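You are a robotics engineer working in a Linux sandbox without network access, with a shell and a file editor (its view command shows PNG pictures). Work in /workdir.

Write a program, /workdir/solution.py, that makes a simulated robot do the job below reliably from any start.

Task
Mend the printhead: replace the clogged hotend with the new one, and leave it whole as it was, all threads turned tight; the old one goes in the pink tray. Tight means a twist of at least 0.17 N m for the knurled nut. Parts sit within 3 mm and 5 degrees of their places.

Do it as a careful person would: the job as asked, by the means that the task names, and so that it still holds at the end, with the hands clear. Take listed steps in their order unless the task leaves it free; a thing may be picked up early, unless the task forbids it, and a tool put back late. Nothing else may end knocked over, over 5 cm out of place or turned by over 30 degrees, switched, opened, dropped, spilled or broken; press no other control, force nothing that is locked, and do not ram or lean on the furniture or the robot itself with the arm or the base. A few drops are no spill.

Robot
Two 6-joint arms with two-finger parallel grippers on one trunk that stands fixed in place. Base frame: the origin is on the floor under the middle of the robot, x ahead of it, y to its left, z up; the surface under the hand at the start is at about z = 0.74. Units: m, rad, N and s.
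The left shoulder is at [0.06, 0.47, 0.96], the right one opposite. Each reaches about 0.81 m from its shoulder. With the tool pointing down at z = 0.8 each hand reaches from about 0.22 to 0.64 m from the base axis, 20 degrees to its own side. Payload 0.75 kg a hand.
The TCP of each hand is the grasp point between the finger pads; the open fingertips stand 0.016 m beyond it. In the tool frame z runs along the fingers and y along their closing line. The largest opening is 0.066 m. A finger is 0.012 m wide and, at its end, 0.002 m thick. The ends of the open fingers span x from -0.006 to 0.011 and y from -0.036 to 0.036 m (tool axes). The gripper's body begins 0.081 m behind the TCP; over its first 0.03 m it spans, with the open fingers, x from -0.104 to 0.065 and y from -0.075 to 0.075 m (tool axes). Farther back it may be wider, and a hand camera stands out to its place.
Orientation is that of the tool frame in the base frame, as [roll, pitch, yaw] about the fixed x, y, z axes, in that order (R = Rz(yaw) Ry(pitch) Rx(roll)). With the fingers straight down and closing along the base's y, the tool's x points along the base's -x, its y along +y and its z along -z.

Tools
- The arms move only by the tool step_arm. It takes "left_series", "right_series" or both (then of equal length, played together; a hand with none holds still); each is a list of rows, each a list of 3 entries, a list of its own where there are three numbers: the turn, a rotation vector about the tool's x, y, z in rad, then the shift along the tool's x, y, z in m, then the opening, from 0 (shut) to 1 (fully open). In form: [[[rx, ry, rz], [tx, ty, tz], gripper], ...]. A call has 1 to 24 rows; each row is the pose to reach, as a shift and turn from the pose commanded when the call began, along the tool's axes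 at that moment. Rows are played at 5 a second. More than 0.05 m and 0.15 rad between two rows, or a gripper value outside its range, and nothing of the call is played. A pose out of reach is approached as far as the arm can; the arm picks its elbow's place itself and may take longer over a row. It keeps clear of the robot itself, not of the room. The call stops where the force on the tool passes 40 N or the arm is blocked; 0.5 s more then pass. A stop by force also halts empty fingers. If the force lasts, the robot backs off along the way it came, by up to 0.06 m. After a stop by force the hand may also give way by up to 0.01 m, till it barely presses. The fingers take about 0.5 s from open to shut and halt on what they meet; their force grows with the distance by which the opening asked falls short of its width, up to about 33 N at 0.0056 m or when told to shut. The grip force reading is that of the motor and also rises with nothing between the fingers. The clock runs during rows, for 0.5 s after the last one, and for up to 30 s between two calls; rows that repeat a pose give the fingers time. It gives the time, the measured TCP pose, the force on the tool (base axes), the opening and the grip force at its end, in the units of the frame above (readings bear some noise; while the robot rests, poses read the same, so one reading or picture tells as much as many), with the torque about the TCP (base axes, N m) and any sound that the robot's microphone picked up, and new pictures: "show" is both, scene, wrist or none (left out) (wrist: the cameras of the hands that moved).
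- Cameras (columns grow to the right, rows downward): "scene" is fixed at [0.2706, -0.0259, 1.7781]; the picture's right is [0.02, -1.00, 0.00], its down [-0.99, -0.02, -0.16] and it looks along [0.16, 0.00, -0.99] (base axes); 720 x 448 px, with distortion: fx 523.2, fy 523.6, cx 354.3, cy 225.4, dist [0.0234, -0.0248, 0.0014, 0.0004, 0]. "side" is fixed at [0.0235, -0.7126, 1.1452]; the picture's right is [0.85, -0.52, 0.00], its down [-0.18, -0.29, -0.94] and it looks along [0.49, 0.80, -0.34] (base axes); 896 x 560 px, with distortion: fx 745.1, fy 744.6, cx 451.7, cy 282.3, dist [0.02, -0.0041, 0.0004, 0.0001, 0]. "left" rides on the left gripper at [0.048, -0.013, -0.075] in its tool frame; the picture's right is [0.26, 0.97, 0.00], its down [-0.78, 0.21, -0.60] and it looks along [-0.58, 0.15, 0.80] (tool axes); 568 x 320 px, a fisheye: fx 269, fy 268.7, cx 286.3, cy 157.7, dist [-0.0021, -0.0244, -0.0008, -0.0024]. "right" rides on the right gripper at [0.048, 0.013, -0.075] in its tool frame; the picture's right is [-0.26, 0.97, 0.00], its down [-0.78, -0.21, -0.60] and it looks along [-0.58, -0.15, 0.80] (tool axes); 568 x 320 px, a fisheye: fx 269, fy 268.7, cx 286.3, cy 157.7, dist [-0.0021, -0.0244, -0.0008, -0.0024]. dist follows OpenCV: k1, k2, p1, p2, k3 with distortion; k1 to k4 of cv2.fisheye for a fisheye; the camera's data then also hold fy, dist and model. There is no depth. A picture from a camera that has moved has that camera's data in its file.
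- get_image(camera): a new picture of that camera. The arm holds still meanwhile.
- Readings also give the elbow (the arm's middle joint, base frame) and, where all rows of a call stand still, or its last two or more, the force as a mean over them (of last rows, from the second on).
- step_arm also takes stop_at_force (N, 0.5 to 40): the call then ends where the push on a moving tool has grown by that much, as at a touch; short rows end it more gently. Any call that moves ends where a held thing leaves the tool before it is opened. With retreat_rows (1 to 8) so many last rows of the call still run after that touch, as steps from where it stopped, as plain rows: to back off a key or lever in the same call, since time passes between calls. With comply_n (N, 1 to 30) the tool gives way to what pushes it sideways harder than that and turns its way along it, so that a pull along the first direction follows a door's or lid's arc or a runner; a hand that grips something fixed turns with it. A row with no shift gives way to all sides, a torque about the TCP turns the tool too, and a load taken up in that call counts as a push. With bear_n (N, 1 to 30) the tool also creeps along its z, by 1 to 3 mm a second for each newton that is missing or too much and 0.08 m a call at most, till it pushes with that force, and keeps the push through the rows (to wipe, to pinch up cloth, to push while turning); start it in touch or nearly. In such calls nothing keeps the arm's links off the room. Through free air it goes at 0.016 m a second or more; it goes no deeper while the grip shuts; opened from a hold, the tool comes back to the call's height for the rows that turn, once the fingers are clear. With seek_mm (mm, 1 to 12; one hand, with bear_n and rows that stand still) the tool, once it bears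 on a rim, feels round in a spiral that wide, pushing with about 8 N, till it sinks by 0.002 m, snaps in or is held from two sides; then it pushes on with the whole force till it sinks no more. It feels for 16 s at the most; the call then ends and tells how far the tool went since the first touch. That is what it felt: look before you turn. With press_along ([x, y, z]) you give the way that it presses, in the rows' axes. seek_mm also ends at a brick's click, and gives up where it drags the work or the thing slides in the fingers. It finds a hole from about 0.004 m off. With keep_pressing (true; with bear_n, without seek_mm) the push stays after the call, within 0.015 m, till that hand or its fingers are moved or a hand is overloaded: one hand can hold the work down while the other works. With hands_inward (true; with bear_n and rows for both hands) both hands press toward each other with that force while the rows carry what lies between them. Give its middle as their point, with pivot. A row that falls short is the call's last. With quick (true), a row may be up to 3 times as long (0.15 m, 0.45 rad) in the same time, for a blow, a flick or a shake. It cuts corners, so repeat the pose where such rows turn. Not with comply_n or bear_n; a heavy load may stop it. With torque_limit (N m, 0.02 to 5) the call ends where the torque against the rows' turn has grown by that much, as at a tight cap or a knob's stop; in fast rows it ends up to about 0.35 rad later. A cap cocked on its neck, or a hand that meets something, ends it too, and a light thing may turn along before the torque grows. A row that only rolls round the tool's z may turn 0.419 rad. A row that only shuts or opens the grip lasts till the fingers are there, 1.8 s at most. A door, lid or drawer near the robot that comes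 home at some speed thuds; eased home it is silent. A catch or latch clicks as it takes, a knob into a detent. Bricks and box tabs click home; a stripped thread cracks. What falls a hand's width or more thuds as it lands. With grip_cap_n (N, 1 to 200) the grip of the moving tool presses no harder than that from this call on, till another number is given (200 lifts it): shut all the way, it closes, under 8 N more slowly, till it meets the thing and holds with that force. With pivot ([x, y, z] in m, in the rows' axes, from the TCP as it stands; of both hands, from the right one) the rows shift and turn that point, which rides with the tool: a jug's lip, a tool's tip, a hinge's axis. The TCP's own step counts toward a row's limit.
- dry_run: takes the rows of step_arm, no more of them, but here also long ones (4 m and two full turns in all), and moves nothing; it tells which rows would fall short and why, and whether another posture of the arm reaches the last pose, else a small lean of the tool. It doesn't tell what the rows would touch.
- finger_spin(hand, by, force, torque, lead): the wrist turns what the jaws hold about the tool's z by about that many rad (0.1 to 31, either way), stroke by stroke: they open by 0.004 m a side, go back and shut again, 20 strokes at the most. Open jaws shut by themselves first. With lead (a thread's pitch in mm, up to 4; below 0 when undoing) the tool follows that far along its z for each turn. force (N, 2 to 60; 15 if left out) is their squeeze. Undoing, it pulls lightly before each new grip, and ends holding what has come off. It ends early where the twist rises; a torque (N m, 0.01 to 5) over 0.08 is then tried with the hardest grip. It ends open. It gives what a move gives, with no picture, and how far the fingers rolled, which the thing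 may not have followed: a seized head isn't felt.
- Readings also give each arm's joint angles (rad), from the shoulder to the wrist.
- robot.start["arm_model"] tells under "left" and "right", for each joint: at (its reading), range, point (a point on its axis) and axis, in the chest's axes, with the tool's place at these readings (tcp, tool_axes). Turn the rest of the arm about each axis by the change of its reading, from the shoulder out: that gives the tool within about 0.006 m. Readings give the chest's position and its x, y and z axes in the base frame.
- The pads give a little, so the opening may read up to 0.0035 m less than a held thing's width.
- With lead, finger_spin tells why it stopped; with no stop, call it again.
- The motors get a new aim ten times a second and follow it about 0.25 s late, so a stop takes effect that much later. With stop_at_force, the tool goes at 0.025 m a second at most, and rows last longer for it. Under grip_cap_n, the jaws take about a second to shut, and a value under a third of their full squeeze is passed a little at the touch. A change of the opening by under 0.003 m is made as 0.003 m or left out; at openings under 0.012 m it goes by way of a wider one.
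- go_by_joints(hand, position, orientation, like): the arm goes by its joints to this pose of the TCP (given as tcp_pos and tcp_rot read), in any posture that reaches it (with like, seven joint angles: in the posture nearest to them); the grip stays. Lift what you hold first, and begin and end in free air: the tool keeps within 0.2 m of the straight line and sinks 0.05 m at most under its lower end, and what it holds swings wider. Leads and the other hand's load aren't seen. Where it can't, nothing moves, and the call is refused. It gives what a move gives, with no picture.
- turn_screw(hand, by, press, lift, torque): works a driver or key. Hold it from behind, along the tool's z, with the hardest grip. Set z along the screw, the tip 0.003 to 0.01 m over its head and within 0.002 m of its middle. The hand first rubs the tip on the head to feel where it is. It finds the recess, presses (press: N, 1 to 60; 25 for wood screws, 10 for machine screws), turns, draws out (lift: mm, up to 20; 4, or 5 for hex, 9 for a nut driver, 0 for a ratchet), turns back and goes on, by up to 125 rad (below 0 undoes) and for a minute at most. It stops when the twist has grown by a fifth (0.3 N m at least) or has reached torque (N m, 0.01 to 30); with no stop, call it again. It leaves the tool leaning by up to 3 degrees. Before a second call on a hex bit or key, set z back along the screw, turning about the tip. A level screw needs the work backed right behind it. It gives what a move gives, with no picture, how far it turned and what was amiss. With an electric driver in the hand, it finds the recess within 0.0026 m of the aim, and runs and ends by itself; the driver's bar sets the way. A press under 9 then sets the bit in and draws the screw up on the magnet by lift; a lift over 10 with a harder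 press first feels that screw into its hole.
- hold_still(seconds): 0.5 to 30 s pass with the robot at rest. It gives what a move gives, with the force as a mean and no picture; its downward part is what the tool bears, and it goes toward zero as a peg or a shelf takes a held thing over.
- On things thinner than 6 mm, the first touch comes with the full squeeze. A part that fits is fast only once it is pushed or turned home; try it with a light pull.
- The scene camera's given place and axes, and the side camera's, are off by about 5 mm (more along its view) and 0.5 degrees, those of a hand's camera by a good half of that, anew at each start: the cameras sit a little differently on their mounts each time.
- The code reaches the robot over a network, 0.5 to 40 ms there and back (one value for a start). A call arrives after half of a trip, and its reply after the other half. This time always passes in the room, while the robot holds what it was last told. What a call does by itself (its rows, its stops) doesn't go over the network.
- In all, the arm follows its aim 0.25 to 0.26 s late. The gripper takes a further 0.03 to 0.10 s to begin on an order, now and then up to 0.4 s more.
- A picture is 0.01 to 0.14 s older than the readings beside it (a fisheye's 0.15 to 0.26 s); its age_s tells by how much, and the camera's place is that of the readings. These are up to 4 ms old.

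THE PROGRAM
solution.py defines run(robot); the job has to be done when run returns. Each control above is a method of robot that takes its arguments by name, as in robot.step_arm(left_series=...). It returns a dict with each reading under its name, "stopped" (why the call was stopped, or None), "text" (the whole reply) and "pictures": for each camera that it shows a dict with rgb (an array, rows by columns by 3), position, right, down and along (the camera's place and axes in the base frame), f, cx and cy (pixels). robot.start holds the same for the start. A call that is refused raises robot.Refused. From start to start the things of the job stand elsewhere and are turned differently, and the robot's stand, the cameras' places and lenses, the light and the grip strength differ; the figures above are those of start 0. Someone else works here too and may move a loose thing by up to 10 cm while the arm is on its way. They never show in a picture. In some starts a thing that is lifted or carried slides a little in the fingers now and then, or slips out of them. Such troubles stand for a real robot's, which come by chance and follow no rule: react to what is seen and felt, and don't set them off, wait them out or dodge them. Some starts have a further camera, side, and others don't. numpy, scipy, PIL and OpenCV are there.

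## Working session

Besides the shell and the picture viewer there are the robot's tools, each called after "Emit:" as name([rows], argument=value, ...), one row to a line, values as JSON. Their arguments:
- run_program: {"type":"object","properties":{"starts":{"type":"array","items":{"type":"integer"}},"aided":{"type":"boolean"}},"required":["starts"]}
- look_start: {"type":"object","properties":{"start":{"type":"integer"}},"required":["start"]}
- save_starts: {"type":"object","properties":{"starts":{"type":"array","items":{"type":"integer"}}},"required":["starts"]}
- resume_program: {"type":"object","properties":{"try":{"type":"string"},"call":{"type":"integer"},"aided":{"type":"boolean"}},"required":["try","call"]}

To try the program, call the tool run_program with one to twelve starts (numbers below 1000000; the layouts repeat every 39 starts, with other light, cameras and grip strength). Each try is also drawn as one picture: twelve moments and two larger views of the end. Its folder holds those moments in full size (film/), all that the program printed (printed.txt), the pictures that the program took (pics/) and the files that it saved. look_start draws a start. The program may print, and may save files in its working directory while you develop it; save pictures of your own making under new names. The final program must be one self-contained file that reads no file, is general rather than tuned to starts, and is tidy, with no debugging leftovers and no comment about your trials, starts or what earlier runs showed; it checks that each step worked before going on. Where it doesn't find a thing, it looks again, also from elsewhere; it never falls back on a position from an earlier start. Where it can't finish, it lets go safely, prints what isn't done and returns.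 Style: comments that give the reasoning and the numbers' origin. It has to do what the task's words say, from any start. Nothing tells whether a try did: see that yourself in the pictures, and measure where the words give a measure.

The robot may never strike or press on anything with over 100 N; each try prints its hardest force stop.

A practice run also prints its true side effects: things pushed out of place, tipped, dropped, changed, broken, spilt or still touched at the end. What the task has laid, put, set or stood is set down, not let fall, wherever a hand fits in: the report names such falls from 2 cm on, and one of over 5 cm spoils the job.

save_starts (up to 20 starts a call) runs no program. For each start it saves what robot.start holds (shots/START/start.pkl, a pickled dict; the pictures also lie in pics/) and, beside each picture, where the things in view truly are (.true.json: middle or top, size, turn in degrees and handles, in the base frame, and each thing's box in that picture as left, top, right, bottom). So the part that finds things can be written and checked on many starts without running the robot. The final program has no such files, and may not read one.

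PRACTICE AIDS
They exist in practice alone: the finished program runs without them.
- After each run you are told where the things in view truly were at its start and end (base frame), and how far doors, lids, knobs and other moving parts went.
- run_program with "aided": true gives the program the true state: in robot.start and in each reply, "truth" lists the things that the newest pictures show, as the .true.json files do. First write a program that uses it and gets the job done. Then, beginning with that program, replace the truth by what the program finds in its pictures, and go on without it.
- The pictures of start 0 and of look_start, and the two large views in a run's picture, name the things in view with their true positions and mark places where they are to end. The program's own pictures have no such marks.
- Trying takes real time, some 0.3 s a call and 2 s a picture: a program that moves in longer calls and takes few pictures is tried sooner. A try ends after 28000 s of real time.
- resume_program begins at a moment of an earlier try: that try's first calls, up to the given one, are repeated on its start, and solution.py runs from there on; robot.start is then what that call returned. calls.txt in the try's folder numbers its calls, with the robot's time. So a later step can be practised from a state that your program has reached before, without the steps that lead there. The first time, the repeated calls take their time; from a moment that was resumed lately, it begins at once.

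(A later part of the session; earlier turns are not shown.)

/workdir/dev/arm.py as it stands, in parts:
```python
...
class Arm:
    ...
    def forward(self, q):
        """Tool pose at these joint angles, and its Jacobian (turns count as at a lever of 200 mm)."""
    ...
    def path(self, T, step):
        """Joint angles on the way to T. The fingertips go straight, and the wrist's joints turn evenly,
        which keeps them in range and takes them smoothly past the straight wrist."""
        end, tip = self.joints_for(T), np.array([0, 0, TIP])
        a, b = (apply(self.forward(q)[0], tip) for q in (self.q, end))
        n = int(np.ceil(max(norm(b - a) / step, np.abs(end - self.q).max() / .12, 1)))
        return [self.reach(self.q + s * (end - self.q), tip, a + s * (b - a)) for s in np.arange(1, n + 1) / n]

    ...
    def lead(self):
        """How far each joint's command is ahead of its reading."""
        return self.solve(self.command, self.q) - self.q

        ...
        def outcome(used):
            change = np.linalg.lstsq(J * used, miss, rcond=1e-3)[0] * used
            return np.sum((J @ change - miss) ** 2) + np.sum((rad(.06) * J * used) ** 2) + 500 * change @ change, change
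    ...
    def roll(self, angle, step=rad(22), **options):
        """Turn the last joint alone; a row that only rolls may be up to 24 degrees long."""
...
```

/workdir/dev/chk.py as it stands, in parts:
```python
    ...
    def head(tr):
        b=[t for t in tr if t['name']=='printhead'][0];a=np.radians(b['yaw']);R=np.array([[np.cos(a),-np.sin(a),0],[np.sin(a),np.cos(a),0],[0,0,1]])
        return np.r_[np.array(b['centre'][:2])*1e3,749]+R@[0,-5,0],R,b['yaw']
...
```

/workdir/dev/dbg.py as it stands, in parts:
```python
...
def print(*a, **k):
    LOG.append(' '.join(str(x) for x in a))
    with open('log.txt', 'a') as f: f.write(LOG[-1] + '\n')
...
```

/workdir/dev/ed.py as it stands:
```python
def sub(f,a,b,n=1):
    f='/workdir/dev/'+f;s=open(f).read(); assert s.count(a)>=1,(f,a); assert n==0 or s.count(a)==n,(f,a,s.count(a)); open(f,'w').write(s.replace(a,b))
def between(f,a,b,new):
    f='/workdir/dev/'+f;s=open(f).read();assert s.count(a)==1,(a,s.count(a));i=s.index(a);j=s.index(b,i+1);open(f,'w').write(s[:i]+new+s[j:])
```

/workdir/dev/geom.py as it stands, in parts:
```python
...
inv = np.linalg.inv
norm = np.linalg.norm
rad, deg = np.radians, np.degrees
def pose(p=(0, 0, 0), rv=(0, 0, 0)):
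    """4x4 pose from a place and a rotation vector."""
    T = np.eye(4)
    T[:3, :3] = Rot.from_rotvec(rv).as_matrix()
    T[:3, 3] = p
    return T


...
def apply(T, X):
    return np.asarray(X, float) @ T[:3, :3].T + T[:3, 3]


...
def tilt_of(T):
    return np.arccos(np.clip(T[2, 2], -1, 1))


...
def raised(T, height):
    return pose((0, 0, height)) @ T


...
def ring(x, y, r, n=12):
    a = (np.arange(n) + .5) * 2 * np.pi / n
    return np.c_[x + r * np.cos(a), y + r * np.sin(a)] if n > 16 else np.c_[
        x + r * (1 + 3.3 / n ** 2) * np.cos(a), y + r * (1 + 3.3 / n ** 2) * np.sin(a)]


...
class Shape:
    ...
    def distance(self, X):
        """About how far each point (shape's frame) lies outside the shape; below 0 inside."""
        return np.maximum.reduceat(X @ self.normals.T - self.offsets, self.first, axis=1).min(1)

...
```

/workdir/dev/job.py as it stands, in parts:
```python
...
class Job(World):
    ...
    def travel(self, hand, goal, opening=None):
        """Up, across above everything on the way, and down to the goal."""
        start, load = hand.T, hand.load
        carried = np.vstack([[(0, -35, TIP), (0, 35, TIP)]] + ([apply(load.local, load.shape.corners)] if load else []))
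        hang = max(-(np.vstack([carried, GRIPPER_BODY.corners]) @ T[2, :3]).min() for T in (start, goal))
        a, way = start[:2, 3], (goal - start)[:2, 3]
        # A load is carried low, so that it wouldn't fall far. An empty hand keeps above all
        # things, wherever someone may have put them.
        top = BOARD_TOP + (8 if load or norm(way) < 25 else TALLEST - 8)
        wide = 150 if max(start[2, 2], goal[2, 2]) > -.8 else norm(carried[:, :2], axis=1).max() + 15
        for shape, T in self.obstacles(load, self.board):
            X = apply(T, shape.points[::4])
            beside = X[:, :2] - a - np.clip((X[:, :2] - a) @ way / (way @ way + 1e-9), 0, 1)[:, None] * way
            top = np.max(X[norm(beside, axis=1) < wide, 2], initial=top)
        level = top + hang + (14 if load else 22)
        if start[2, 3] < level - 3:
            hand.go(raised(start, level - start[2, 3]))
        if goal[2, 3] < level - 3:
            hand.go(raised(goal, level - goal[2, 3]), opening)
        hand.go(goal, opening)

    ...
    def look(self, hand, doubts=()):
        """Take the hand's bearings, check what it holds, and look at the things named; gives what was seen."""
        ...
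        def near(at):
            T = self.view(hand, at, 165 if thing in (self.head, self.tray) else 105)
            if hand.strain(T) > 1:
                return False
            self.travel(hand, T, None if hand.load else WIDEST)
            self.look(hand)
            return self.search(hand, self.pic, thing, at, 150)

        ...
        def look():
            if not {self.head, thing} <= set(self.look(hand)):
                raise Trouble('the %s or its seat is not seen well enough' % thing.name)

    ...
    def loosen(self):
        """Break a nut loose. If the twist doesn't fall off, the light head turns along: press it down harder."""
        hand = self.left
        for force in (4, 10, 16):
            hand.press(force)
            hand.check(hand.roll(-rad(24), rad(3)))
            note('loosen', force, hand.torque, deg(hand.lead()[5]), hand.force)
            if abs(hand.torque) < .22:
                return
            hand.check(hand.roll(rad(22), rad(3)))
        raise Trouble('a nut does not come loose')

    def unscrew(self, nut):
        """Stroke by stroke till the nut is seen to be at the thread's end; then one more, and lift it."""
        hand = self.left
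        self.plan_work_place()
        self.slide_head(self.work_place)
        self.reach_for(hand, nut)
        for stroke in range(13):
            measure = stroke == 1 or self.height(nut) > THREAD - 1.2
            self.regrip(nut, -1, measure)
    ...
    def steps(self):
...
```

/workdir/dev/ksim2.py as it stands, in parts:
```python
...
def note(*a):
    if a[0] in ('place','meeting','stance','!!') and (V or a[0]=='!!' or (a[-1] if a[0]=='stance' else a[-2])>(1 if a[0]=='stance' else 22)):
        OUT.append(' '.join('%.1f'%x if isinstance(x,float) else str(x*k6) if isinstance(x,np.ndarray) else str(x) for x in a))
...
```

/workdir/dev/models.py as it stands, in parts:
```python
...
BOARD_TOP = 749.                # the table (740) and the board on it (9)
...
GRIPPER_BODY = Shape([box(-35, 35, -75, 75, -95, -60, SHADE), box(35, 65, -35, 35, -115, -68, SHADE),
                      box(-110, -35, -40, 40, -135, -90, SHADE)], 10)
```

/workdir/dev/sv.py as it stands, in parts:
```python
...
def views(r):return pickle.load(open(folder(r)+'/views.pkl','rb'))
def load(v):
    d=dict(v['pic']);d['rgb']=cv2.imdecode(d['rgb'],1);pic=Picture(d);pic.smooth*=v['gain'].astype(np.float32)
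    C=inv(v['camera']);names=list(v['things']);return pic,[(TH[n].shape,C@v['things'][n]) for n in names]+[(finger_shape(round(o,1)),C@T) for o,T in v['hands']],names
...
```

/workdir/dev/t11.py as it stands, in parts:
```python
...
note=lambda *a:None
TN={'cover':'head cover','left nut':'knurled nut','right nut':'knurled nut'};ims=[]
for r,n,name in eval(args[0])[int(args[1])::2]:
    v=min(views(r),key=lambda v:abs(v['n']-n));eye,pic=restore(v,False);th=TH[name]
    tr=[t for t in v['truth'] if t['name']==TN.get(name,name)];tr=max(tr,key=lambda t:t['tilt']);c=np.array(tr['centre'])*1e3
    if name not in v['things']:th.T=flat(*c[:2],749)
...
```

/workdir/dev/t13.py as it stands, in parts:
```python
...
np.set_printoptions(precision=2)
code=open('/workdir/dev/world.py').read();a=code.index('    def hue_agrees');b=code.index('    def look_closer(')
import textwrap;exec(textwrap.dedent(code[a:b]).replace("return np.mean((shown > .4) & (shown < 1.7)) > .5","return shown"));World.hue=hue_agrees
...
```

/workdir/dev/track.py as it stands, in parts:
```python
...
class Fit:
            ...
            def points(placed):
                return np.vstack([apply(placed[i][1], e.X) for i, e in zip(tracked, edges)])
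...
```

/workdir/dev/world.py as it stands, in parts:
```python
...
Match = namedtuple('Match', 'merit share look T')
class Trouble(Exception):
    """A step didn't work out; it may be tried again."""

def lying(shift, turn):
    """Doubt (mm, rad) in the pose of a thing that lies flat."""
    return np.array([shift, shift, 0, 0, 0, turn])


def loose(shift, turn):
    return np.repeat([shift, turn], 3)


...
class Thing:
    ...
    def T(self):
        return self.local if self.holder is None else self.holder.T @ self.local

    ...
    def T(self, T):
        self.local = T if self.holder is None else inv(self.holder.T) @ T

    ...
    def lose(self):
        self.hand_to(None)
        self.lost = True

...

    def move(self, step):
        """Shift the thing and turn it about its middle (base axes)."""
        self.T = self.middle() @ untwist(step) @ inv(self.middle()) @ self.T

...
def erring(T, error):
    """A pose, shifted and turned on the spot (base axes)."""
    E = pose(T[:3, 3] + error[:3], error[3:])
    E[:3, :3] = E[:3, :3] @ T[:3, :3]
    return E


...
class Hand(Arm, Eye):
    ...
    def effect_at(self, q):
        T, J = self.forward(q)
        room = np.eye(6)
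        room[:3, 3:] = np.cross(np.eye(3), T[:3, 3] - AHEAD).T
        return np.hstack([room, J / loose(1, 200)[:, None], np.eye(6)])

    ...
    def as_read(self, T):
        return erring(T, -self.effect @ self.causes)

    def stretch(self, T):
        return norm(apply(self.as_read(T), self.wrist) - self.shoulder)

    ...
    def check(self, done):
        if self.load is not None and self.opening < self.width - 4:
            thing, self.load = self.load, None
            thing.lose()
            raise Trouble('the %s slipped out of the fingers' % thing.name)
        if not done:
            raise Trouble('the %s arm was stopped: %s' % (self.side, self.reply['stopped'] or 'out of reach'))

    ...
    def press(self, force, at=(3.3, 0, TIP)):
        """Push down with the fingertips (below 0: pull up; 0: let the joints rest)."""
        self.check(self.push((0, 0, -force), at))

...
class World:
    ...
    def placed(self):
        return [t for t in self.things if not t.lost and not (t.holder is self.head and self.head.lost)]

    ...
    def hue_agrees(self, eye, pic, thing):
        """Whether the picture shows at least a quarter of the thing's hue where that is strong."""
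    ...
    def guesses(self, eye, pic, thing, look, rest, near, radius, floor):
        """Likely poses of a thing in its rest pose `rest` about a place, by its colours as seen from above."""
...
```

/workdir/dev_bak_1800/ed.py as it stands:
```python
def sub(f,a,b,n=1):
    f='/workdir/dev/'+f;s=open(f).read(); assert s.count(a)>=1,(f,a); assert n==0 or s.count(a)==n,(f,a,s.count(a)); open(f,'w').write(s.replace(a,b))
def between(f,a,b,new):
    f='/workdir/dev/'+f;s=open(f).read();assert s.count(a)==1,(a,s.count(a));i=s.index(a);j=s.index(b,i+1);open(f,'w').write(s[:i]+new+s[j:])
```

View /workdir/v/a.png

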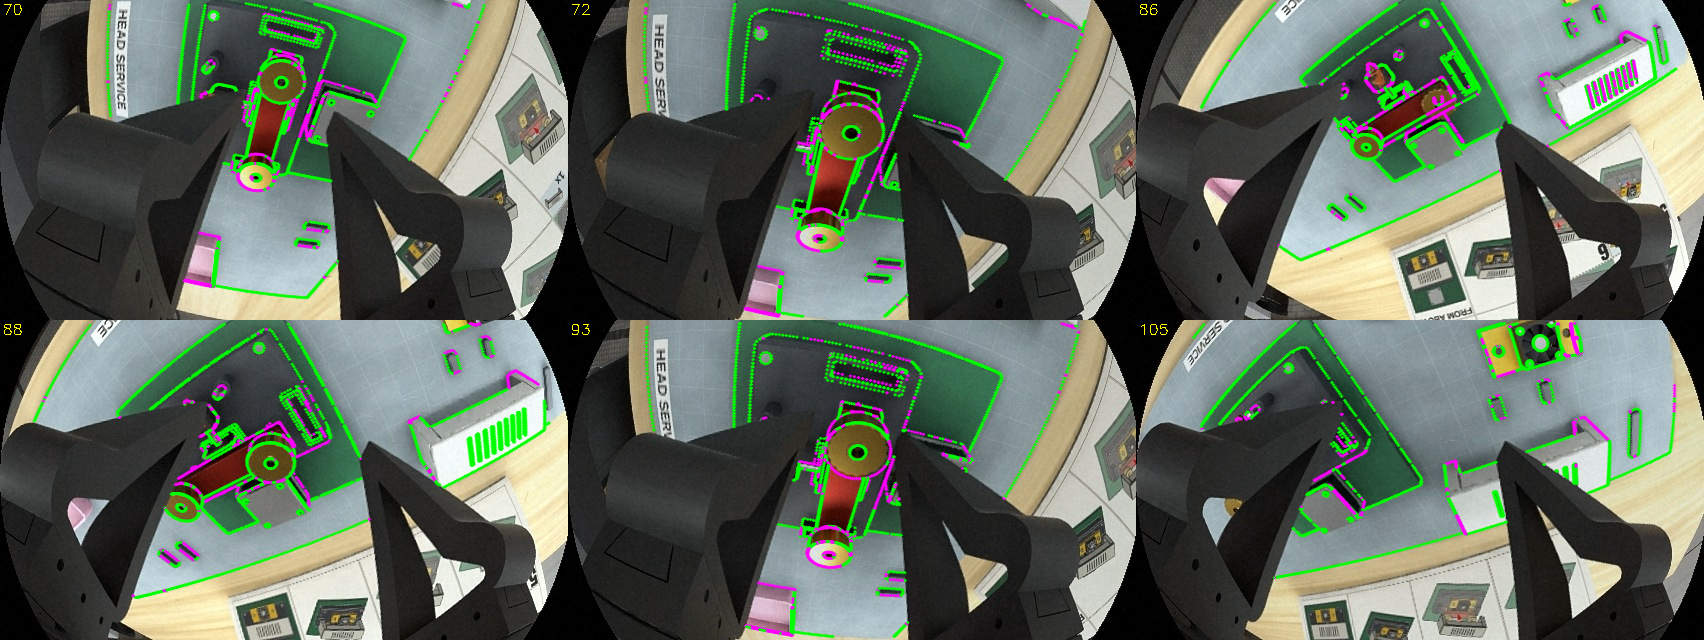

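```bash
cd /workdir; for x in "522 322" "528 357"; do set -- $x; grep -v "^    [0-9]" runs/043_start$1/log.txt | grep -B9 -A3 " $2 !!" | cut -c1-190; echo; done; grep "loosen\|!!\|^== [4-6]" runs/043_start527/log.txt | cut -c1-120; grep -h "loosen" runs/043_start52[0-3]/log.txt | cut -c1-60
```

```text
  299 insert [-1.5 -0.3 -0.5 -0.   0.2 -0. ]
  300 inserted [-0.7  0.4 -0.5  0.5  0.6  0.1]
  304 seat new hotend [ 0.   0.2 -1.3  0.4  0.  -0.4]
   truth new hotend [ -0.4 -18.   36. ] 0/0
== 9 call 304 t 503 cpu 91: put the clamp bar in
  310 found clamp bar 0.61 0 [-308.6   16.8    0.    -0.     0.     5.1]
  315 found clamp bar 0.75 0 [-309.3   14.2    5.    20.3    3.6    5.6]
  315 seat clamp bar [-312.    15.   -39.    20.3    3.6    5.5]
   [322] stops so far: 1, the hardest at 40 N | stopped in row 1 (left hand): the force on the tool passed its limit at 40 N (the readings are from after the stop); the commanded pose is now
  322 !! the left arm was stopped: stopped in row 1 (left hand): the force on the tool passed its limit at 40 N (the readings are from after the stop); the commanded pose is now the measured
   [323] stops so far: 1, the hardest at 40 N
   [324] stops so far: 1, the hardest at 40 N
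   [325] stops so far: 1, the hardest at 40 N

  335 insert [-0.8  1.2 -0.5 -0.4 -0.2  0.7]
  336 inserted [-0.7  1.3 -0.9  1.   0.4  0.1]
  340 seat new hotend [ 0.1  0.4 -1.3  1.   0.5 -1.2]
   truth new hotend [  0. -18.  36.] -1/0
== 9 call 340 t 545 cpu 101: put the clamp bar in
  346 found clamp bar 0.86 0 [-260.7 -118.4    3.1    2.5   -5.3   -4.9]
  350 found clamp bar 0.80 0 [-261.  -119.5    5.2   19.1    2.    -3.9]
  350 seat clamp bar [-247.3 -102.8  -38.8   19.2    1.9   -4.9]
   [357] stops so far: 1, the hardest at 48 N | stopped in row 1 (left hand): the force on the tool passed its limit at 48 N (the readings are from after the stop); the commanded pose is now
  357 !! the left arm was stopped: stopped in row 1 (left hand): the force on the tool passed its limit at 48 N (the readings are from after the stop); the commanded pose is now the measured
   [358] stops so far: 1, the hardest at 48 N
   [359] stops so far: 1, the hardest at 48 N
   [360] stops so far: 1, the hardest at 48 N

== 4 call 68 t 151 cpu 49: take the left nut off
  79 loosen 4 0.24 1.49 [-0.8  0.8  8. ]
  82 loosen 10 0.24 1.35 [-3.5  3.3 14.8]
  85 loosen 16 0.22 0.99 [-8.   9.5 25.6]
  86 !! a nut does not come loose 
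  118 loosen 4 0.24 1.01 [ 6.6 -6.2 10.1]
  121 loosen 10 0.22 1.00 [-0.6 -0.2 12.7]
  124 loosen 16 0.26 1.20 [ 8.7 -9.1 25.9]
  125 !! a nut does not come loose 
  142 loosen 4 0.27 1.40 [-5.9  5.8  7.7]
  145 loosen 10 0.22 0.88 [ 7.1 -8.5 16.1]
  148 loosen 16 0.35 1.46 [ 2.9 -2.7 26.8]
  149 !! a nut does not come loose 
  167 loosen 4 0.20 1.41 [-1.6  2.6  7.9]
== 5 call 238 t 427 cpu 64: take the right nut off
  253 loosen 4 0.08 0.18 [-9.7 11.3  7.9]
== 6 call 330 t 566 cpu 72: take the clamp bar off
  77 loosen 4 0.04 0.77 [ 5.8 -4.9 12. ]
  159 loosen 4 0.06 0.51 [-0.9 -0.1 10.2]
  79 loosen 4 0.14 0.46 [-1.8  1.3 11.2]
  156 loosen 4 0.13 0.43 [ 7.2 -5.4 13.9]
  77 loosen 4 0.00 0.43 [-5.5  6.1  7.2]
  147 loosen 4 0.11 0.58 [-5.4  6.9  9.6]
  79 loosen 4 0.07 0.51 [-2.   0.2 10.2]
  150 loosen 4 0.08 0.44 [-1.1  0.3 11. ]
```

```bash
cd /workdir; python3 - <<'E'
import pickle,numpy as np
V=pickle.load(open('/workdir/runs/043_start527/views.pkl','rb'))
for v in V:
    if 66<=v['n']<=245:
        print(v['n'],[(np.round(np.array(t['centre'])*1e3).tolist(),t['yaw']) for t in v['truth'] if t['name'] in('knurled nut','printhead')],np.degrees(v['q'][5]).round())
E
awk '/^== 4/,/^== 5/' runs/043_start527/log.txt | grep -v "^    [0-9]" | cut -c1-150; python3 dev/sv.py 43,522 "[310,315,318,320]" 1 2; cat runs/*_start*/log.txt | grep " loosen " | awk '{printf "%s %.2f\n",$3,$4}' | sort | uniq -c | awk '{printf "%s:%s:%s ",$2,$3,$1}'
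```

```text
68 [([424.0, 35.0, 781.0], -87.0)] 125.0
72 [([424.0, 35.0, 781.0], -87.0), ([417.0, 69.0, 810.0], -87.0), ([421.0, 1.0, 810.0], -87.0)] -37.0
74 [([424.0, 35.0, 781.0], -87.0), ([417.0, 69.0, 810.0], -87.0), ([421.0, 1.0, 810.0], -87.0)] -37.0
93 [([424.0, 35.0, 781.0], -87.0), ([417.0, 69.0, 810.0], -87.0), ([421.0, 1.0, 810.0], -87.0)] 2.0
95 [([424.0, 35.0, 781.0], -87.0), ([417.0, 69.0, 810.0], -87.0), ([421.0, 1.0, 810.0], -87.0)] 145.0
97 [([424.0, 35.0, 781.0], -87.0), ([417.0, 69.0, 810.0], -87.0), ([421.0, 1.0, 810.0], -87.0)] 145.0
106 [([413.0, 55.0, 781.0], -87.0), ([406.0, 89.0, 810.0], -87.0), ([410.0, 21.0, 810.0], -87.0)] 144.0
110 [([413.0, 55.0, 781.0], -87.0), ([406.0, 89.0, 810.0], -87.0), ([410.0, 21.0, 810.0], -87.0)] -37.0
112 [([413.0, 55.0, 781.0], -87.0), ([406.0, 89.0, 810.0], -87.0), ([410.0, 21.0, 810.0], -87.0)] -38.0
132 [([413.0, 55.0, 781.0], -87.0), ([406.0, 89.0, 810.0], -92.0), ([410.0, 21.0, 810.0], -87.0)] 2.0
134 [([413.0, 55.0, 781.0], -87.0), ([406.0, 89.0, 810.0], -92.0), ([410.0, 21.0, 810.0], -87.0)] -38.0
136 [([413.0, 55.0, 781.0], -87.0), ([406.0, 89.0, 810.0], -92.0), ([410.0, 21.0, 810.0], -87.0)] -37.0
156 [([413.0, 56.0, 781.0], -87.0), ([406.0, 89.0, 810.0], -89.0), ([410.0, 22.0, 810.0], -87.0)] 2.0
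158 [([413.0, 56.0, 781.0], -87.0), ([406.0, 89.0, 810.0], -89.0), ([410.0, 22.0, 810.0], -87.0)] -38.0
160 [([413.0, 56.0, 781.0], -87.0), ([406.0, 89.0, 810.0], -89.0), ([410.0, 22.0, 810.0], -87.0)] -38.0
174 [([413.0, 56.0, 781.0], -87.0), ([406.0, 89.0, 811.0], -147.0), ([410.0, 22.0, 810.0], -87.0)] -158.0
213 [([413.0, 55.0, 781.0], -87.0), ([406.0, 89.0, 815.0], -14.0), ([410.0, 21.0, 810.0], -87.0)] -158.0
222 [([413.0, 55.0, 781.0], -87.0), ([407.0, 89.0, 816.0], -59.0), ([410.0, 21.0, 810.0], -87.0)] -157.0
229 [([413.0, 55.0, 781.0], -87.0), ([407.0, 89.0, 826.0], -102.0), ([410.0, 21.0, 810.0], -87.0)] 158.0
231 [([413.0, 55.0, 781.0], -87.0), ([406.0, 87.0, 834.0], -102.0), ([410.0, 21.0, 810.0], -87.0)] 158.0
234 [([413.0, 55.0, 781.0], -87.0), ([327.0, 258.0, 779.0], -102.0)] 144.0
238 [([413.0, 55.0, 781.0], -87.0), ([326.0, 259.0, 756.0], -102.0)] 145.0
241 [([413.0, 55.0, 781.0], -87.0), ([326.0, 259.0, 756.0], -102.0), ([410.0, 21.0, 810.0], -87.0)] 147.0
243 [([413.0, 55.0, 781.0], -87.0), ([326.0, 259.0, 756.0], -102.0), ([410.0, 21.0, 810.0], -87.0)] 147.0
== 4 call 68 t 151 cpu 49: take the left nut off
  76 regrip [ 0.   0.9  0.   0.1 -0.1 -0. ]
  79 loosen 4 0.24 1.49 [-0.8  0.8  8. ]
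  82 loosen 10 0.24 1.35 [-3.5  3.3 14.8]
  85 loosen 16 0.22 0.99 [-8.   9.5 25.6]
  86 !! a nut does not come loose 
  101 carried [ 1.4 -3.7 -1.1 -1.2 -0.8 -0.1] [  1.   -2.  -17.3]
  106 slid [-3.7 -1.6  0.   0.  -0.  -0.1]
  114 regrip [-1.5 -0.4 -2.3  0.3 -0.1  0. ]
  118 loosen 4 0.24 1.01 [ 6.6 -6.2 10.1]
  121 loosen 10 0.22 1.00 [-0.6 -0.2 12.7]
  124 loosen 16 0.26 1.20 [ 8.7 -9.1 25.9]
  125 !! a nut does not come loose 
  138 regrip [-0.9  1.3 -0.6  0.2  0.1 -0. ]
  139 settle 1 [-0.9  1.3 -0.6  0.2  0.1 -0. ] [ 0.3 -0.  -0.5 -0.  -0.2  0. ]
  142 loosen 4 0.27 1.40 [-5.9  5.8  7.7]
  145 loosen 10 0.22 0.88 [ 7.1 -8.5 16.1]
  148 loosen 16 0.35 1.46 [ 2.9 -2.7 26.8]
  149 !! a nut does not come loose 
  162 settle 2 [ 0.8  1.1 -0.6  0.1 -0.1  0.1] [ 0.4 -0.4  2.5 -0.4 -0.1 -0.3]
  164 regrip [ 0.2  0.8  1.7 -0.2 -0.1  0. ]
  167 loosen 4 0.20 1.41 [-1.6  2.6  7.9]
  174 nut [-34.1   0.2  53.6] head [-21.3 -11.3  -0.    0.    0.   -0.1]
  174 seat left nut [-0.1  0.2  0.6 -0.  -0.   0. ]
  174 regrip [ 1.9 -0.3  2.7 -0.1 -0.6 -0. ]
  182 regrip [ 0.4  0.9  0.8  0.3 -0.2  0. ]
  189 regrip [ 0.8  0.8  1.1  0.3 -0.3  0. ]
  196 regrip [ 1.4 -0.5  1.5  0.1 -0.4  0. ]
  197 settle 1 [ 1.4 -0.5  1.5  0.1 -0.4  0. ] [ 0.   0.4  0.2  0.3 -0.2  0. ]
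  204 regrip [ 1.7  1.  -0.3  0.4 -0.3  0. ]
  205 settle 1 [ 1.7  1.  -0.3  0.4 -0.3  0. ] [ 0.5  0.3 -0.2  0.2 -0.   0.2]
  213 nut [-34.    0.3  58.1] head [-21.1 -11.2  -0.    0.    0.    0. ]
  213 seat left nut [-0.   0.3  5.1  0.  -0.   0. ]
  213 regrip [ 1.5  0.5 -1.   0.3 -0.3  0. ]
  214 settle 1 [ 1.5  0.5 -1.   0.3 -0.3  0. ] [ 0.5  0.2 -0.3  0.1 -0.   0.1]
  222 nut [-33.9   0.3  58.6] head [-21.1 -11.2  -0.    0.    0.    0. ]
  222 seat left nut [ 0.1  0.3  5.6  0.  -0.   0. ]
  222 regrip [-0.5  1.8 -1.8  0.4  0.2  0. ]
  224 settle 1 [ 2.  -0.5  0.7  0.  -0.2  0.2] [-0.4  0.3 -1.   0.1  0.2 -0.1]
  229 lifted [-0.3  0.7 15.4  0.4  1.1 -0. ]
  231 place left nut 6.62 [-230.   -80.    -0.    -0.    -0.    -0.1]
  235 down [ 0.6 -2.  -1.1 -0.4 -0.1 -0.1] [-1.7  0.4  8.3] [-0.2  0.7  0.2 -0.9 -0.5  0.6]
  238 rough 0.04
   truth new hotend [-148.3   60.8   12. ] 247/25; fan duct [-217.1  -10.7    8. ] 0/0; knurled nut [-208.3  -71.2    7. ] -15/0; head cover [-120.   
== 5 call 238 t 427 cpu 64: take the right nut off
10:0.00:1 10:0.10:1 10:0.11:1 10:0.17:1 10:0.18:1 10:0.22:2 10:0.24:1 16:0.22:1 16:0.26:1 16:0.35:1 4:-0.00:3 4:-0.01:2 4:-0.02:2 4:-0.03:2 4:-0.04:1 4:0.00:5 4:0.01:5 4:0.02:5 4:0.03:7 4:0.04:7 4:0.05:4 4:0.06:9 4:0.07:9 4:0.08:10 4:0.09:7 4:0.10:2 4:0.11:6 4:0.12:7 4:0.13:2 4:0.14:3 4:0.15:1 4:0.16:1 4:0.17:2 4:0.18:3 4:0.19:5 4:0.20:3 4:0.21:1 4:0.22:1 4:0.24:3 4:0.27:1 4:0.28:1 4:0.29:1 4:0.31:1 4:0.43:1 
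```

View /workdir/v/a.png

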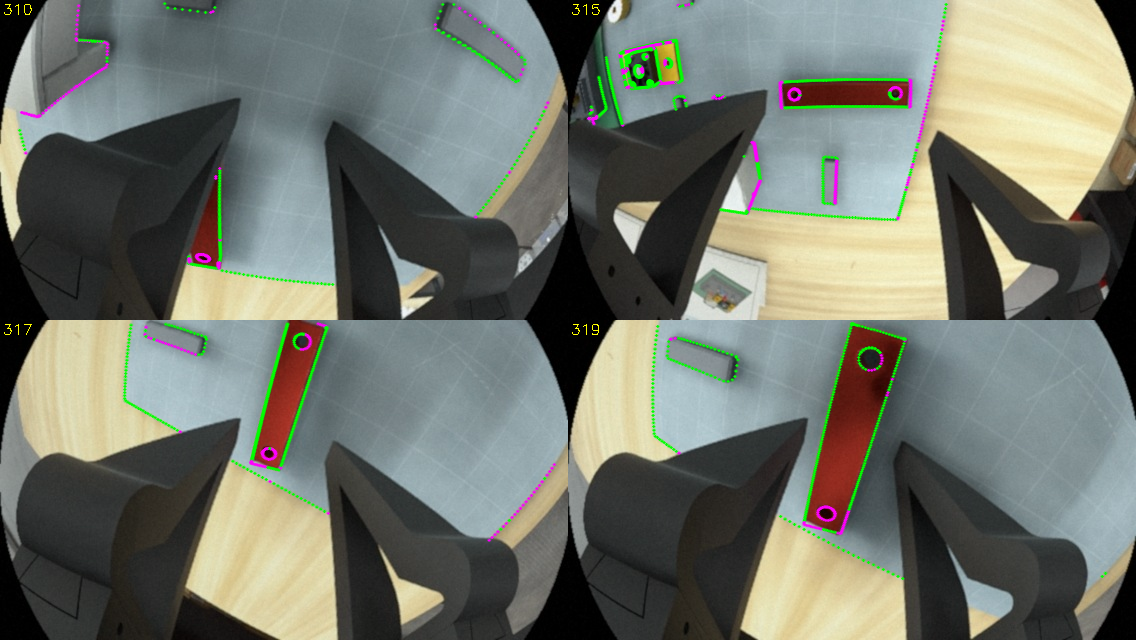

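```bash
cd /workdir; python3 - <<'E'
exec(open('/workdir/dev/ed.py').read())
sub('job.py',"""        hang = max(-(np.vstack([carried, GRIPPER_BODY.corners]) @ T[2, :3]).min() for T in (start, goal))
""","""        # Where the wrist has to go the long way round, a leaning hand sways on the way.
        ups = np.array([T[2, :3] for T in [start] + hand.poses_to(goal)])
        hang = -(np.vstack([carried, GRIPPER_BODY.corners]) @ ups.T).min()
""")
sub('job.py',"wide = 150 if max(start[2, 2], goal[2, 2]) > -.8 else","wide = 150 if ups[:, 2].max() > -.8 else")
sub('world.py',"""    def stretch(self, T):
""","""    def poses_to(self, T):
        return [erring(self.forward(q)[0], self.effect_at(q) @ self.causes) for q in self.path(self.as_read(T), 99)]

    def stretch(self, T):
""")
sub('world.py',"""            thing, self.load = self.load, None
            thing.lose()
""","""            thing, self.load = self.load, None
            if thing.holder is self:
                thing.lose()
""")
between('job.py','        """Break a nut loose.',"    def unscrew",'''        """Break a nut loose. Till the twist falls off, the light head may turn along: press it down harder."""
        hand = self.left
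        for force in (4, 10, 16):
            hand.press(force)
            hand.check(hand.roll(-rad(24), rad(3)))
            note('loosen', force, hand.torque, deg(hand.lead()[5]), hand.force)
            if abs(hand.torque) < .22:
                return
            turned_along = self.head not in self.look(hand)
            if turned_along:
                hand.check(hand.roll(rad(22), rad(3)))
        if turned_along:
            raise Trouble('a nut does not come loose')

''')
E
grep -n "def search(self, eye" -A62 dev/world.py; grep -n "class Shape" -A45 dev/geom.py
```

```text
565:    def search(self, eye, pic, thing, near, radius, share=.45):
566-        """Find a lost thing that lies somewhere about a place: guess by colours, decide by edges."""
567-        before, close = thing.T, thing.seat is not None and eye is not self.overhead
568-        others = [t for t in self.placed() if t.seat is not None and t is not thing] * close
569-        thing.lost = False
570-
571-        def fitted(look, T, doubt):
572-            thing.shape, thing.T = look, T
573-            fit = self.fit(eye, pic, {thing: doubt}, False)
574-            thing.move(fit.steps[0])
575-            valid = (fit.count[0] >= 25 and all(norm((t.middle() - thing.middle())[:3, 3]) > 8 for t in others)
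576-                     and self.hue_agrees(eye, pic, thing))
577-            # That it has turned over takes more evidence, and a pose that cuts into the head is likely
578-            # to have borrowed the head's edges.
579-            cuts = close and self.head.shape.distance(apply(inv(self.head.T) @ thing.T, thing.shape.points[::5])).min() < -6
580-            found = fit.share[0] * (1 if tilt_of(thing.T) < rad(40) else .85) * (.8 if cuts else 1)
581-            return Match(min(fit.count[0], 300) * found ** 2 * valid, found, look, thing.T)
582-
583-        def best(matches):
584-            return max(matches, key=lambda match: match.merit, default=Match(0, 0, thing.shape, before))
585-        guises = [(look, rest) for rest, looks in thing.rests for look in looks]
586-        starts, floors = [], [0]
587-        if close and norm(near[:2] - self.head.T[:2, 3]) < 110:
588-            # It may have fallen back onto its guides, or onto the head's block or the parts on it.
589-            starts = [(look, self.head.T @ raised(thing.seat, z) @ rest) for (look, rest), z in product(guises, np.linspace(0, thing.entry, 3))]
590-            floors = [0, 8, 28, 48]
591-        for (look, rest), floor in product(guises, floors):
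592-            starts += [(look, T) for T in self.guesses(eye, pic, thing, look, rest, near, radius, floor)]
593-        doubt = lying(max(4, thing.shape.radius / 9) if close else 10, .12)
594-        matches = sorted((fitted(*start, doubt) for start in starts), key=lambda match: -match.merit)
595-        result = best(matches)
596-        if close and matches:
597-            # It may lean on something. For a part that was set down level, that has to fit clearly
598-            # better, and most of all for a nut, whose round outline says little of its tilt.
599-            free = np.array([4, 4, 4, .15, .15, .12])
600-            leaning = best(fitted(match.look, match.T, free) for match in matches[:4])
601-            about = pose(apply(leaning.T, thing.shape.centre))
602-            leans = [about @ pose((0, 0, 3), .3 * np.array([np.cos(a), np.sin(a), 0])) @ inv(about) for a in rad(np.arange(0, 360, 60))]
603-            leaning = best([leaning] + [fitted(leaning.look, D @ leaning.T, free) for D in leans])
604-            sunk = BOARD_TOP - apply(leaning.T, thing.shape.corners)[:, 2].min()
605-            if sunk > 1:
606-                sight = (leaning.T - eye.camera)[:3, 3]
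607-                leaning = fitted(leaning.look, pose(sight / sight[2] * sunk) @ leaning.T, free * (.3, .3, 0, .2, .2, .2))
608-            if leaning.merit > (.9 if thing is self.new else 2.2 if thing in self.nuts else 1.2) * result.merit:
609-                result = leaning
610-        if thing is self.cover and abs(result.T[2, 2]) < .5:
611-            # On its side, its long edges fit just as well with the legs on the wrong side of them.
612-            result = best([result, fitted(result.look, result.T @ pose((0, 0, 73.5), (0, np.pi, 0)), doubt)])
613-        if not result.merit or result.share < share:
614-            thing.T, thing.lost = before, True
615-            return False
616-        thing.shape, thing.T = result.look, result.T
617-        self.look_closer(eye, pic, thing)
618-        # What looks the same from both ends is taken to have turned the least.
619-        if thing in (self.cover, self.duct, self.bar, *self.nuts) and abs(yaw_of(inv(before) @ thing.T)) > np.pi / 2:
620-            thing.T = thing.T @ flat(0, 0, 0, np.pi) if tilt_of(thing.T) < 1 else thing.T
621-        note('found', thing.name, result.share, [g[0] for g in guises].index(thing.shape), twist(inv(self.board.T) @ thing.T))
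622-        return True
623-
624-    def clearance(self, T, opening, obstacles):
625-        """The least gap between a gripper at T and obstacles, given as (shape, pose)."""
626-        gaps = []
627-        for shape in (finger_shape(opening), GRIPPER_BODY):
170:class Shape:
171-    """A rigid thing made of solids, with points strewn along its edges."""
172-
173-    def __init__(self, solids, spacing=1.5, counts=None):
174-        self.solids = solids
175-        self.normals = np.vstack([s.normals for s in solids]).astype(np.float32)
176-        self.offsets = np.concatenate([s.offsets for s in solids]).astype(np.float32)
177-        self.first = np.cumsum([0] + [len(s.offsets) for s in solids])[:-1]
178-        self.colours = np.array([s.colour for s in solids], float)
179-        self.corners = np.vstack([s.corners for s in solids])
180-        self.centre = (self.corners.max(0) + self.corners.min(0)) / 2
181-        self.radius = norm(self.corners - self.centre, axis=1).max()
182-        edges = np.vstack([s.edges for s in solids])
183-        length = norm(edges[:, 1] - edges[:, 0], axis=1)
184-        self.counts = np.round(length / spacing + .2).astype(int) if counts is None else counts
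185-        share = np.concatenate([(np.arange(n) + .5) / max(n, 1) for n in self.counts] + [[]])
186-        self.owner = np.repeat(np.repeat(np.arange(len(solids)), [len(s.edges) for s in solids]), self.counts)
187-        edges = np.repeat(edges, self.counts, 0)
188-        self.points = edges[:, 0] + share[:, None] * (edges[:, 1] - edges[:, 0])
189-        self.tangents = unit(edges[:, 1] - edges[:, 0])
190-        self.faces = edges[:, 2:]
191-
192-    def distance(self, X):
193-        """About how far each point (shape's frame) lies outside the shape; below 0 inside."""
194-        return np.maximum.reduceat(X @ self.normals.T - self.offsets, self.first, axis=1).min(1)
195-
196-    def cast(self, T, rays):
197-        """Distance along each camera ray to the shape at pose T (camera axes), and the solid hit."""
198-        origin = inv(T)[:3, 3]
199-        rays = rays @ T[:3, :3]
200-        dist, which = np.full(len(rays), np.inf), np.zeros(len(rays), int)
201-        to = self.centre - origin
202-        near = np.flatnonzero(to @ to - (rays @ to) ** 2 < self.radius ** 2)
203-        gap = (self.offsets - self.normals @ origin).astype(np.float32)[:, None]
204-        for i in range(0, len(near), 1000):
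205-            k = near[i:i + 1000]
206-            slope = self.normals @ rays[k].T.astype(np.float32) + np.float32(1e-12)
207-            t = gap / slope
208-            enter = np.maximum.reduceat(np.where(slope < 0, t, np.float32(-1e9)), self.first)
209-            leave = np.minimum.reduceat(np.where(slope > 0, t, np.float32(1e9)), self.first)
210-            enter[(enter > leave) | (enter < 0)] = np.inf
211-            dist[k], which[k] = enter.min(0), enter.argmin(0)
212-        return dist, which
213-
214-
215-def cast(scene, rays):
```

```bash
cd /workdir; python3 - <<'E'
exec(open('/workdir/dev/ed.py').read())
between('world.py',"    def search(self, eye, pic, thing","        if not result.merit or result.share < share:",'''    def match(self, eye, pic, thing, look, T, doubt):
        """Fit a thing from a guess, and judge the outcome."""
        thing.shape, thing.T = look, T
        fit = self.fit(eye, pic, {thing: doubt}, False)
        thing.move(fit.steps[0])
        valid = fit.count[0] >= 25 and self.hue_agrees(eye, pic, thing)
        # That it has turned over takes more evidence.
        share = fit.share[0] * (1 if tilt_of(thing.T) < rad(40) else .85)
        if thing.seat is not None and eye is not self.overhead:
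            # A pose that cuts into other things is likely to have borrowed their edges.
            X = apply(thing.T, thing.shape.points[::5])
            share *= .8 if self.head.distance(X).min() < -6 else 1
            valid &= all(np.mean(t.distance(X) < 1) < .5 for t in self.placed() if t.seat is not None and t is not thing)
        return Match(min(fit.count[0], 300) * share ** 2 * valid, share, look, thing.T)

    def leaning_match(self, eye, pic, thing, level):
        """The best match of a part that may lean on something, starting from its best level matches."""
        match, free = partial(self.match, eye, pic, thing), np.array([4, 4, 4, .15, .15, .12])
        found = best_of(match(m.look, m.T, free) for m in level)
        about = pose(apply(found.T, thing.shape.centre))
        leans = [about @ pose((0, 0, 3), np.r_[axis, 0]) @ inv(about) for axis in ring(0, 0, .3, 6)]
        found = best_of([found] + [match(found.look, D @ found.T, free) for D in leans])
        sunk = BOARD_TOP - apply(found.T, thing.shape.corners)[:, 2].min()
        if sunk > 1:
            sight = (found.T - eye.camera)[:3, 3]
            found = match(found.look, pose(sight / sight[2] * sunk) @ found.T, free * (.3, .3, 0, .2, .2, .2))
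        # The new hotend often comes lying askew. Any other part has to fit clearly better that way, and
        # far better if there is nothing to lean on, or if it is a nut, whose outline says little of its tilt.
        X = apply(found.T, thing.shape.points[::2])
        propped = any((t.distance(X[X[:, 2] > BOARD_TOP + 5]) < 4.5).any() for t in self.placed() if t is not thing)
        odds = .9 if thing is self.new else 1.2 if propped and thing not in self.nuts else 2.2
        return found._replace(merit=found.merit / odds)

    def search(self, eye, pic, thing, near, radius, share=.45):
        """Find a lost thing that lies somewhere about a place: guess by colours, decide by edges."""
        before, close = thing.T, thing.seat is not None and eye is not self.overhead
        match = partial(self.match, eye, pic, thing)
        guises = [(look, rest) for rest, looks in thing.rests for look in looks]
        thing.lost, seats, floors = False, [], [0]
        if close and norm(near[:2] - self.head.T[:2, 3]) < 110:
            # It may have fallen back onto its guides, or onto the head's block or the parts on it.
            seats = [self.head.T @ raised(thing.seat, z) for z in np.linspace(0, thing.entry, 3)]
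            floors = [0, 8, 28, 48]
        starts = [(look, T @ rest) for (look, rest), T in product(guises, seats)]
        for (look, rest), floor in product(guises, floors):
            starts += [(look, T) for T in self.guesses(eye, pic, thing, look, rest, near, radius, floor)]
        doubt = lying(max(4, thing.shape.radius / 9) if close else 10, .12)
        level = sorted((match(*start, doubt) for start in starts), key=lambda m: -m.merit)[:4]
        result = best_of(level + ([self.leaning_match(eye, pic, thing, level)] if close and level else []))
        if thing is self.cover and abs(result.T[2, 2]) < .5:
            # On its side, its long edges fit just as well with the legs on the wrong side of them.
            result = best_of([result, match(result.look, result.T @ pose((0, 0, 73.5), (0, np.pi, 0)), doubt)])
        # One picture tells little of the distance, so a part that fits nearly as well on its guides is there.
        guided = best_of(match(look, T, np.array([.6, .6, 1.5, 0, 0, .02])) for look, T in product(thing.looks, seats))
        if guided.merit > .8 * result.merit and guided.share >= share:
            result = guided
''')
sub('world.py',"""        note('found', thing.name, result.share, [g[0] for g in guises].index(thing.shape), twist""","""        note('found', thing.name, result.share, result is guided, twist""")
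sub('world.py',"""def lying(shift, turn):""","""def best_of(matches):
    return max(matches, key=lambda match: match.merit, default=Match(0, 0, None, np.eye(4)))


def lying(shift, turn):""")
sub('world.py',"""    def move(self, step):
""","""    def distance(self, X):
        return self.shape.distance(apply(inv(self.T), X))

    def move(self, step):
""")
E
grep -n "def ring" -A4 dev/geom.py; dev/build; sed -i "s/'right nut':'knurled nut'}/'right nut':'knurled nut'}/; s/tr=max(tr,key=lambda t:t\['tilt'\])/tr=max(tr,key=lambda t:(t['tilt'],t['centre'][1]))/" dev/t11.py; dev/par t11.py "[((43,525),88,'left nut'),((43,522),315,'clamp bar'),((43,528),350,'clamp bar'),((43,528),346,'clamp bar'),((42,519),49,'cover'),((42,514),50,'cover'),((43,520),25,'cover'),((41,512),48,'cover'),((41,518),248,'fan duct'),((41,519),202,'fan duct'),((43,520),9,'new hotend'),((43,528),9,'new hotend'),((43,522),304,'new hotend'),((43,525),72,'clamp bar')]"
```

```text
156:def ring(x, y, r, n=12):
157-    a = (np.arange(n) + .5) * 2 * np.pi / n
158-    return np.c_[x + r * np.cos(a), y + r * np.sin(a)] if n > 16 else np.c_[
159-        x + r * (1 + 3.3 / n ** 2) * np.cos(a), y + r * (1 + 3.3 / n ** 2) * np.sin(a)]
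160-
(43, 525) 88 left left nut True off [-8. -2.  2.] tilt 0/0 0.81/208 61s
(43, 528) 350 left clamp bar True off [-0. -3.  6.] tilt 19/0 0.73/233 2s
(42, 519) 49 left cover True off [4. 2. 1.] tilt 0/0 0.97/864 53s
(43, 520) 24 left cover True off [ 6. -4. -0.] tilt 0/0 0.99/835 46s
(41, 518) 248 left fan duct False off [4. 7. 1.] tilt 47/50 None 20s
(43, 520) 9 left new hotend True off [ 5. -3. -0.] tilt 1/0 0.91/723 20s
(43, 522) 304 left new hotend True off [  5. -14.  -1.] tilt 0/0 0.94/699 86s
(43, 522) 315 left clamp bar True off [  6. -12.   1.] tilt 0/0 0.58/175 2s
(43, 528) 346 left clamp bar True off [ 3. -4.  1.] tilt 0/0 0.72/102 2s
(42, 514) 50 left cover True off [-3. -5.  7.] tilt 31/28 0.91/771 52s
(41, 512) 48 left cover True off [ 1. -4. -1.] tilt 160/159 0.75/713 53s
(41, 519) 202 left fan duct True off [-14.   1.  -6.] tilt 111/48 0.71/240 21s
(43, 528) 9 left new hotend True off [ 4. -3.  0.] tilt 22/0 0.70/376 22s
(43, 525) 72 left clamp bar True off [-7. -2. -1.] tilt 0/0 0.87/172 8s
```

```bash
cd /workdir; ls; ls dev; wc -l dev/*.py; cat dev/build
```

```text
__pycache__
crop.py
dev
dev_bak_0415
dev_bak_1800
pics
runs
shots
solution.py
start0
v
arm.py
brief
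build
chk.py
dbg.py
ed.py
geom.py
job.py
ksim.py
ksim2.py
lib.py
models.py
old
par
st.py
sv.py
t10.py
t11.py
t12.py
t13.py
t14.py
t2.py
t3.py
t5.py
t6.py
t7.py
t8.py
t9.py
tn.py
tq.py
track.py
tw.py
util.py
world.py
x_drop.py
x_stress.py
x_tumble.py
   198 dev/arm.py
    33 dev/chk.py
    95 dev/dbg.py
     4 dev/ed.py
   222 dev/geom.py
   860 dev/job.py
    57 dev/ksim.py
    81 dev/ksim2.py
    17 dev/lib.py
   139 dev/models.py
    10 dev/st.py
    20 dev/sv.py
    26 dev/t10.py
    15 dev/t11.py
    16 dev/t12.py
    17 dev/t13.py
    17 dev/t14.py
     9 dev/t2.py
    26 dev/t3.py
     3 dev/t5.py
    27 dev/t6.py
    31 dev/t7.py
    26 dev/t8.py
    12 dev/t9.py
    14 dev/tn.py
     8 dev/tq.py
   101 dev/track.py
     8 dev/tw.py
    60 dev/util.py
   654 dev/world.py
    35 dev/x_drop.py
    34 dev/x_stress.py
    39 dev/x_tumble.py
  2914 total
#!/bin/sh
# usage: dev/build ["python settings"]
cd /workdir; cat dev/geom.py dev/track.py dev/models.py dev/arm.py dev/world.py dev/job.py dev/dbg.py > solution.py; echo "$1" >> solution.py; python3 -m py_compile solution.py
```

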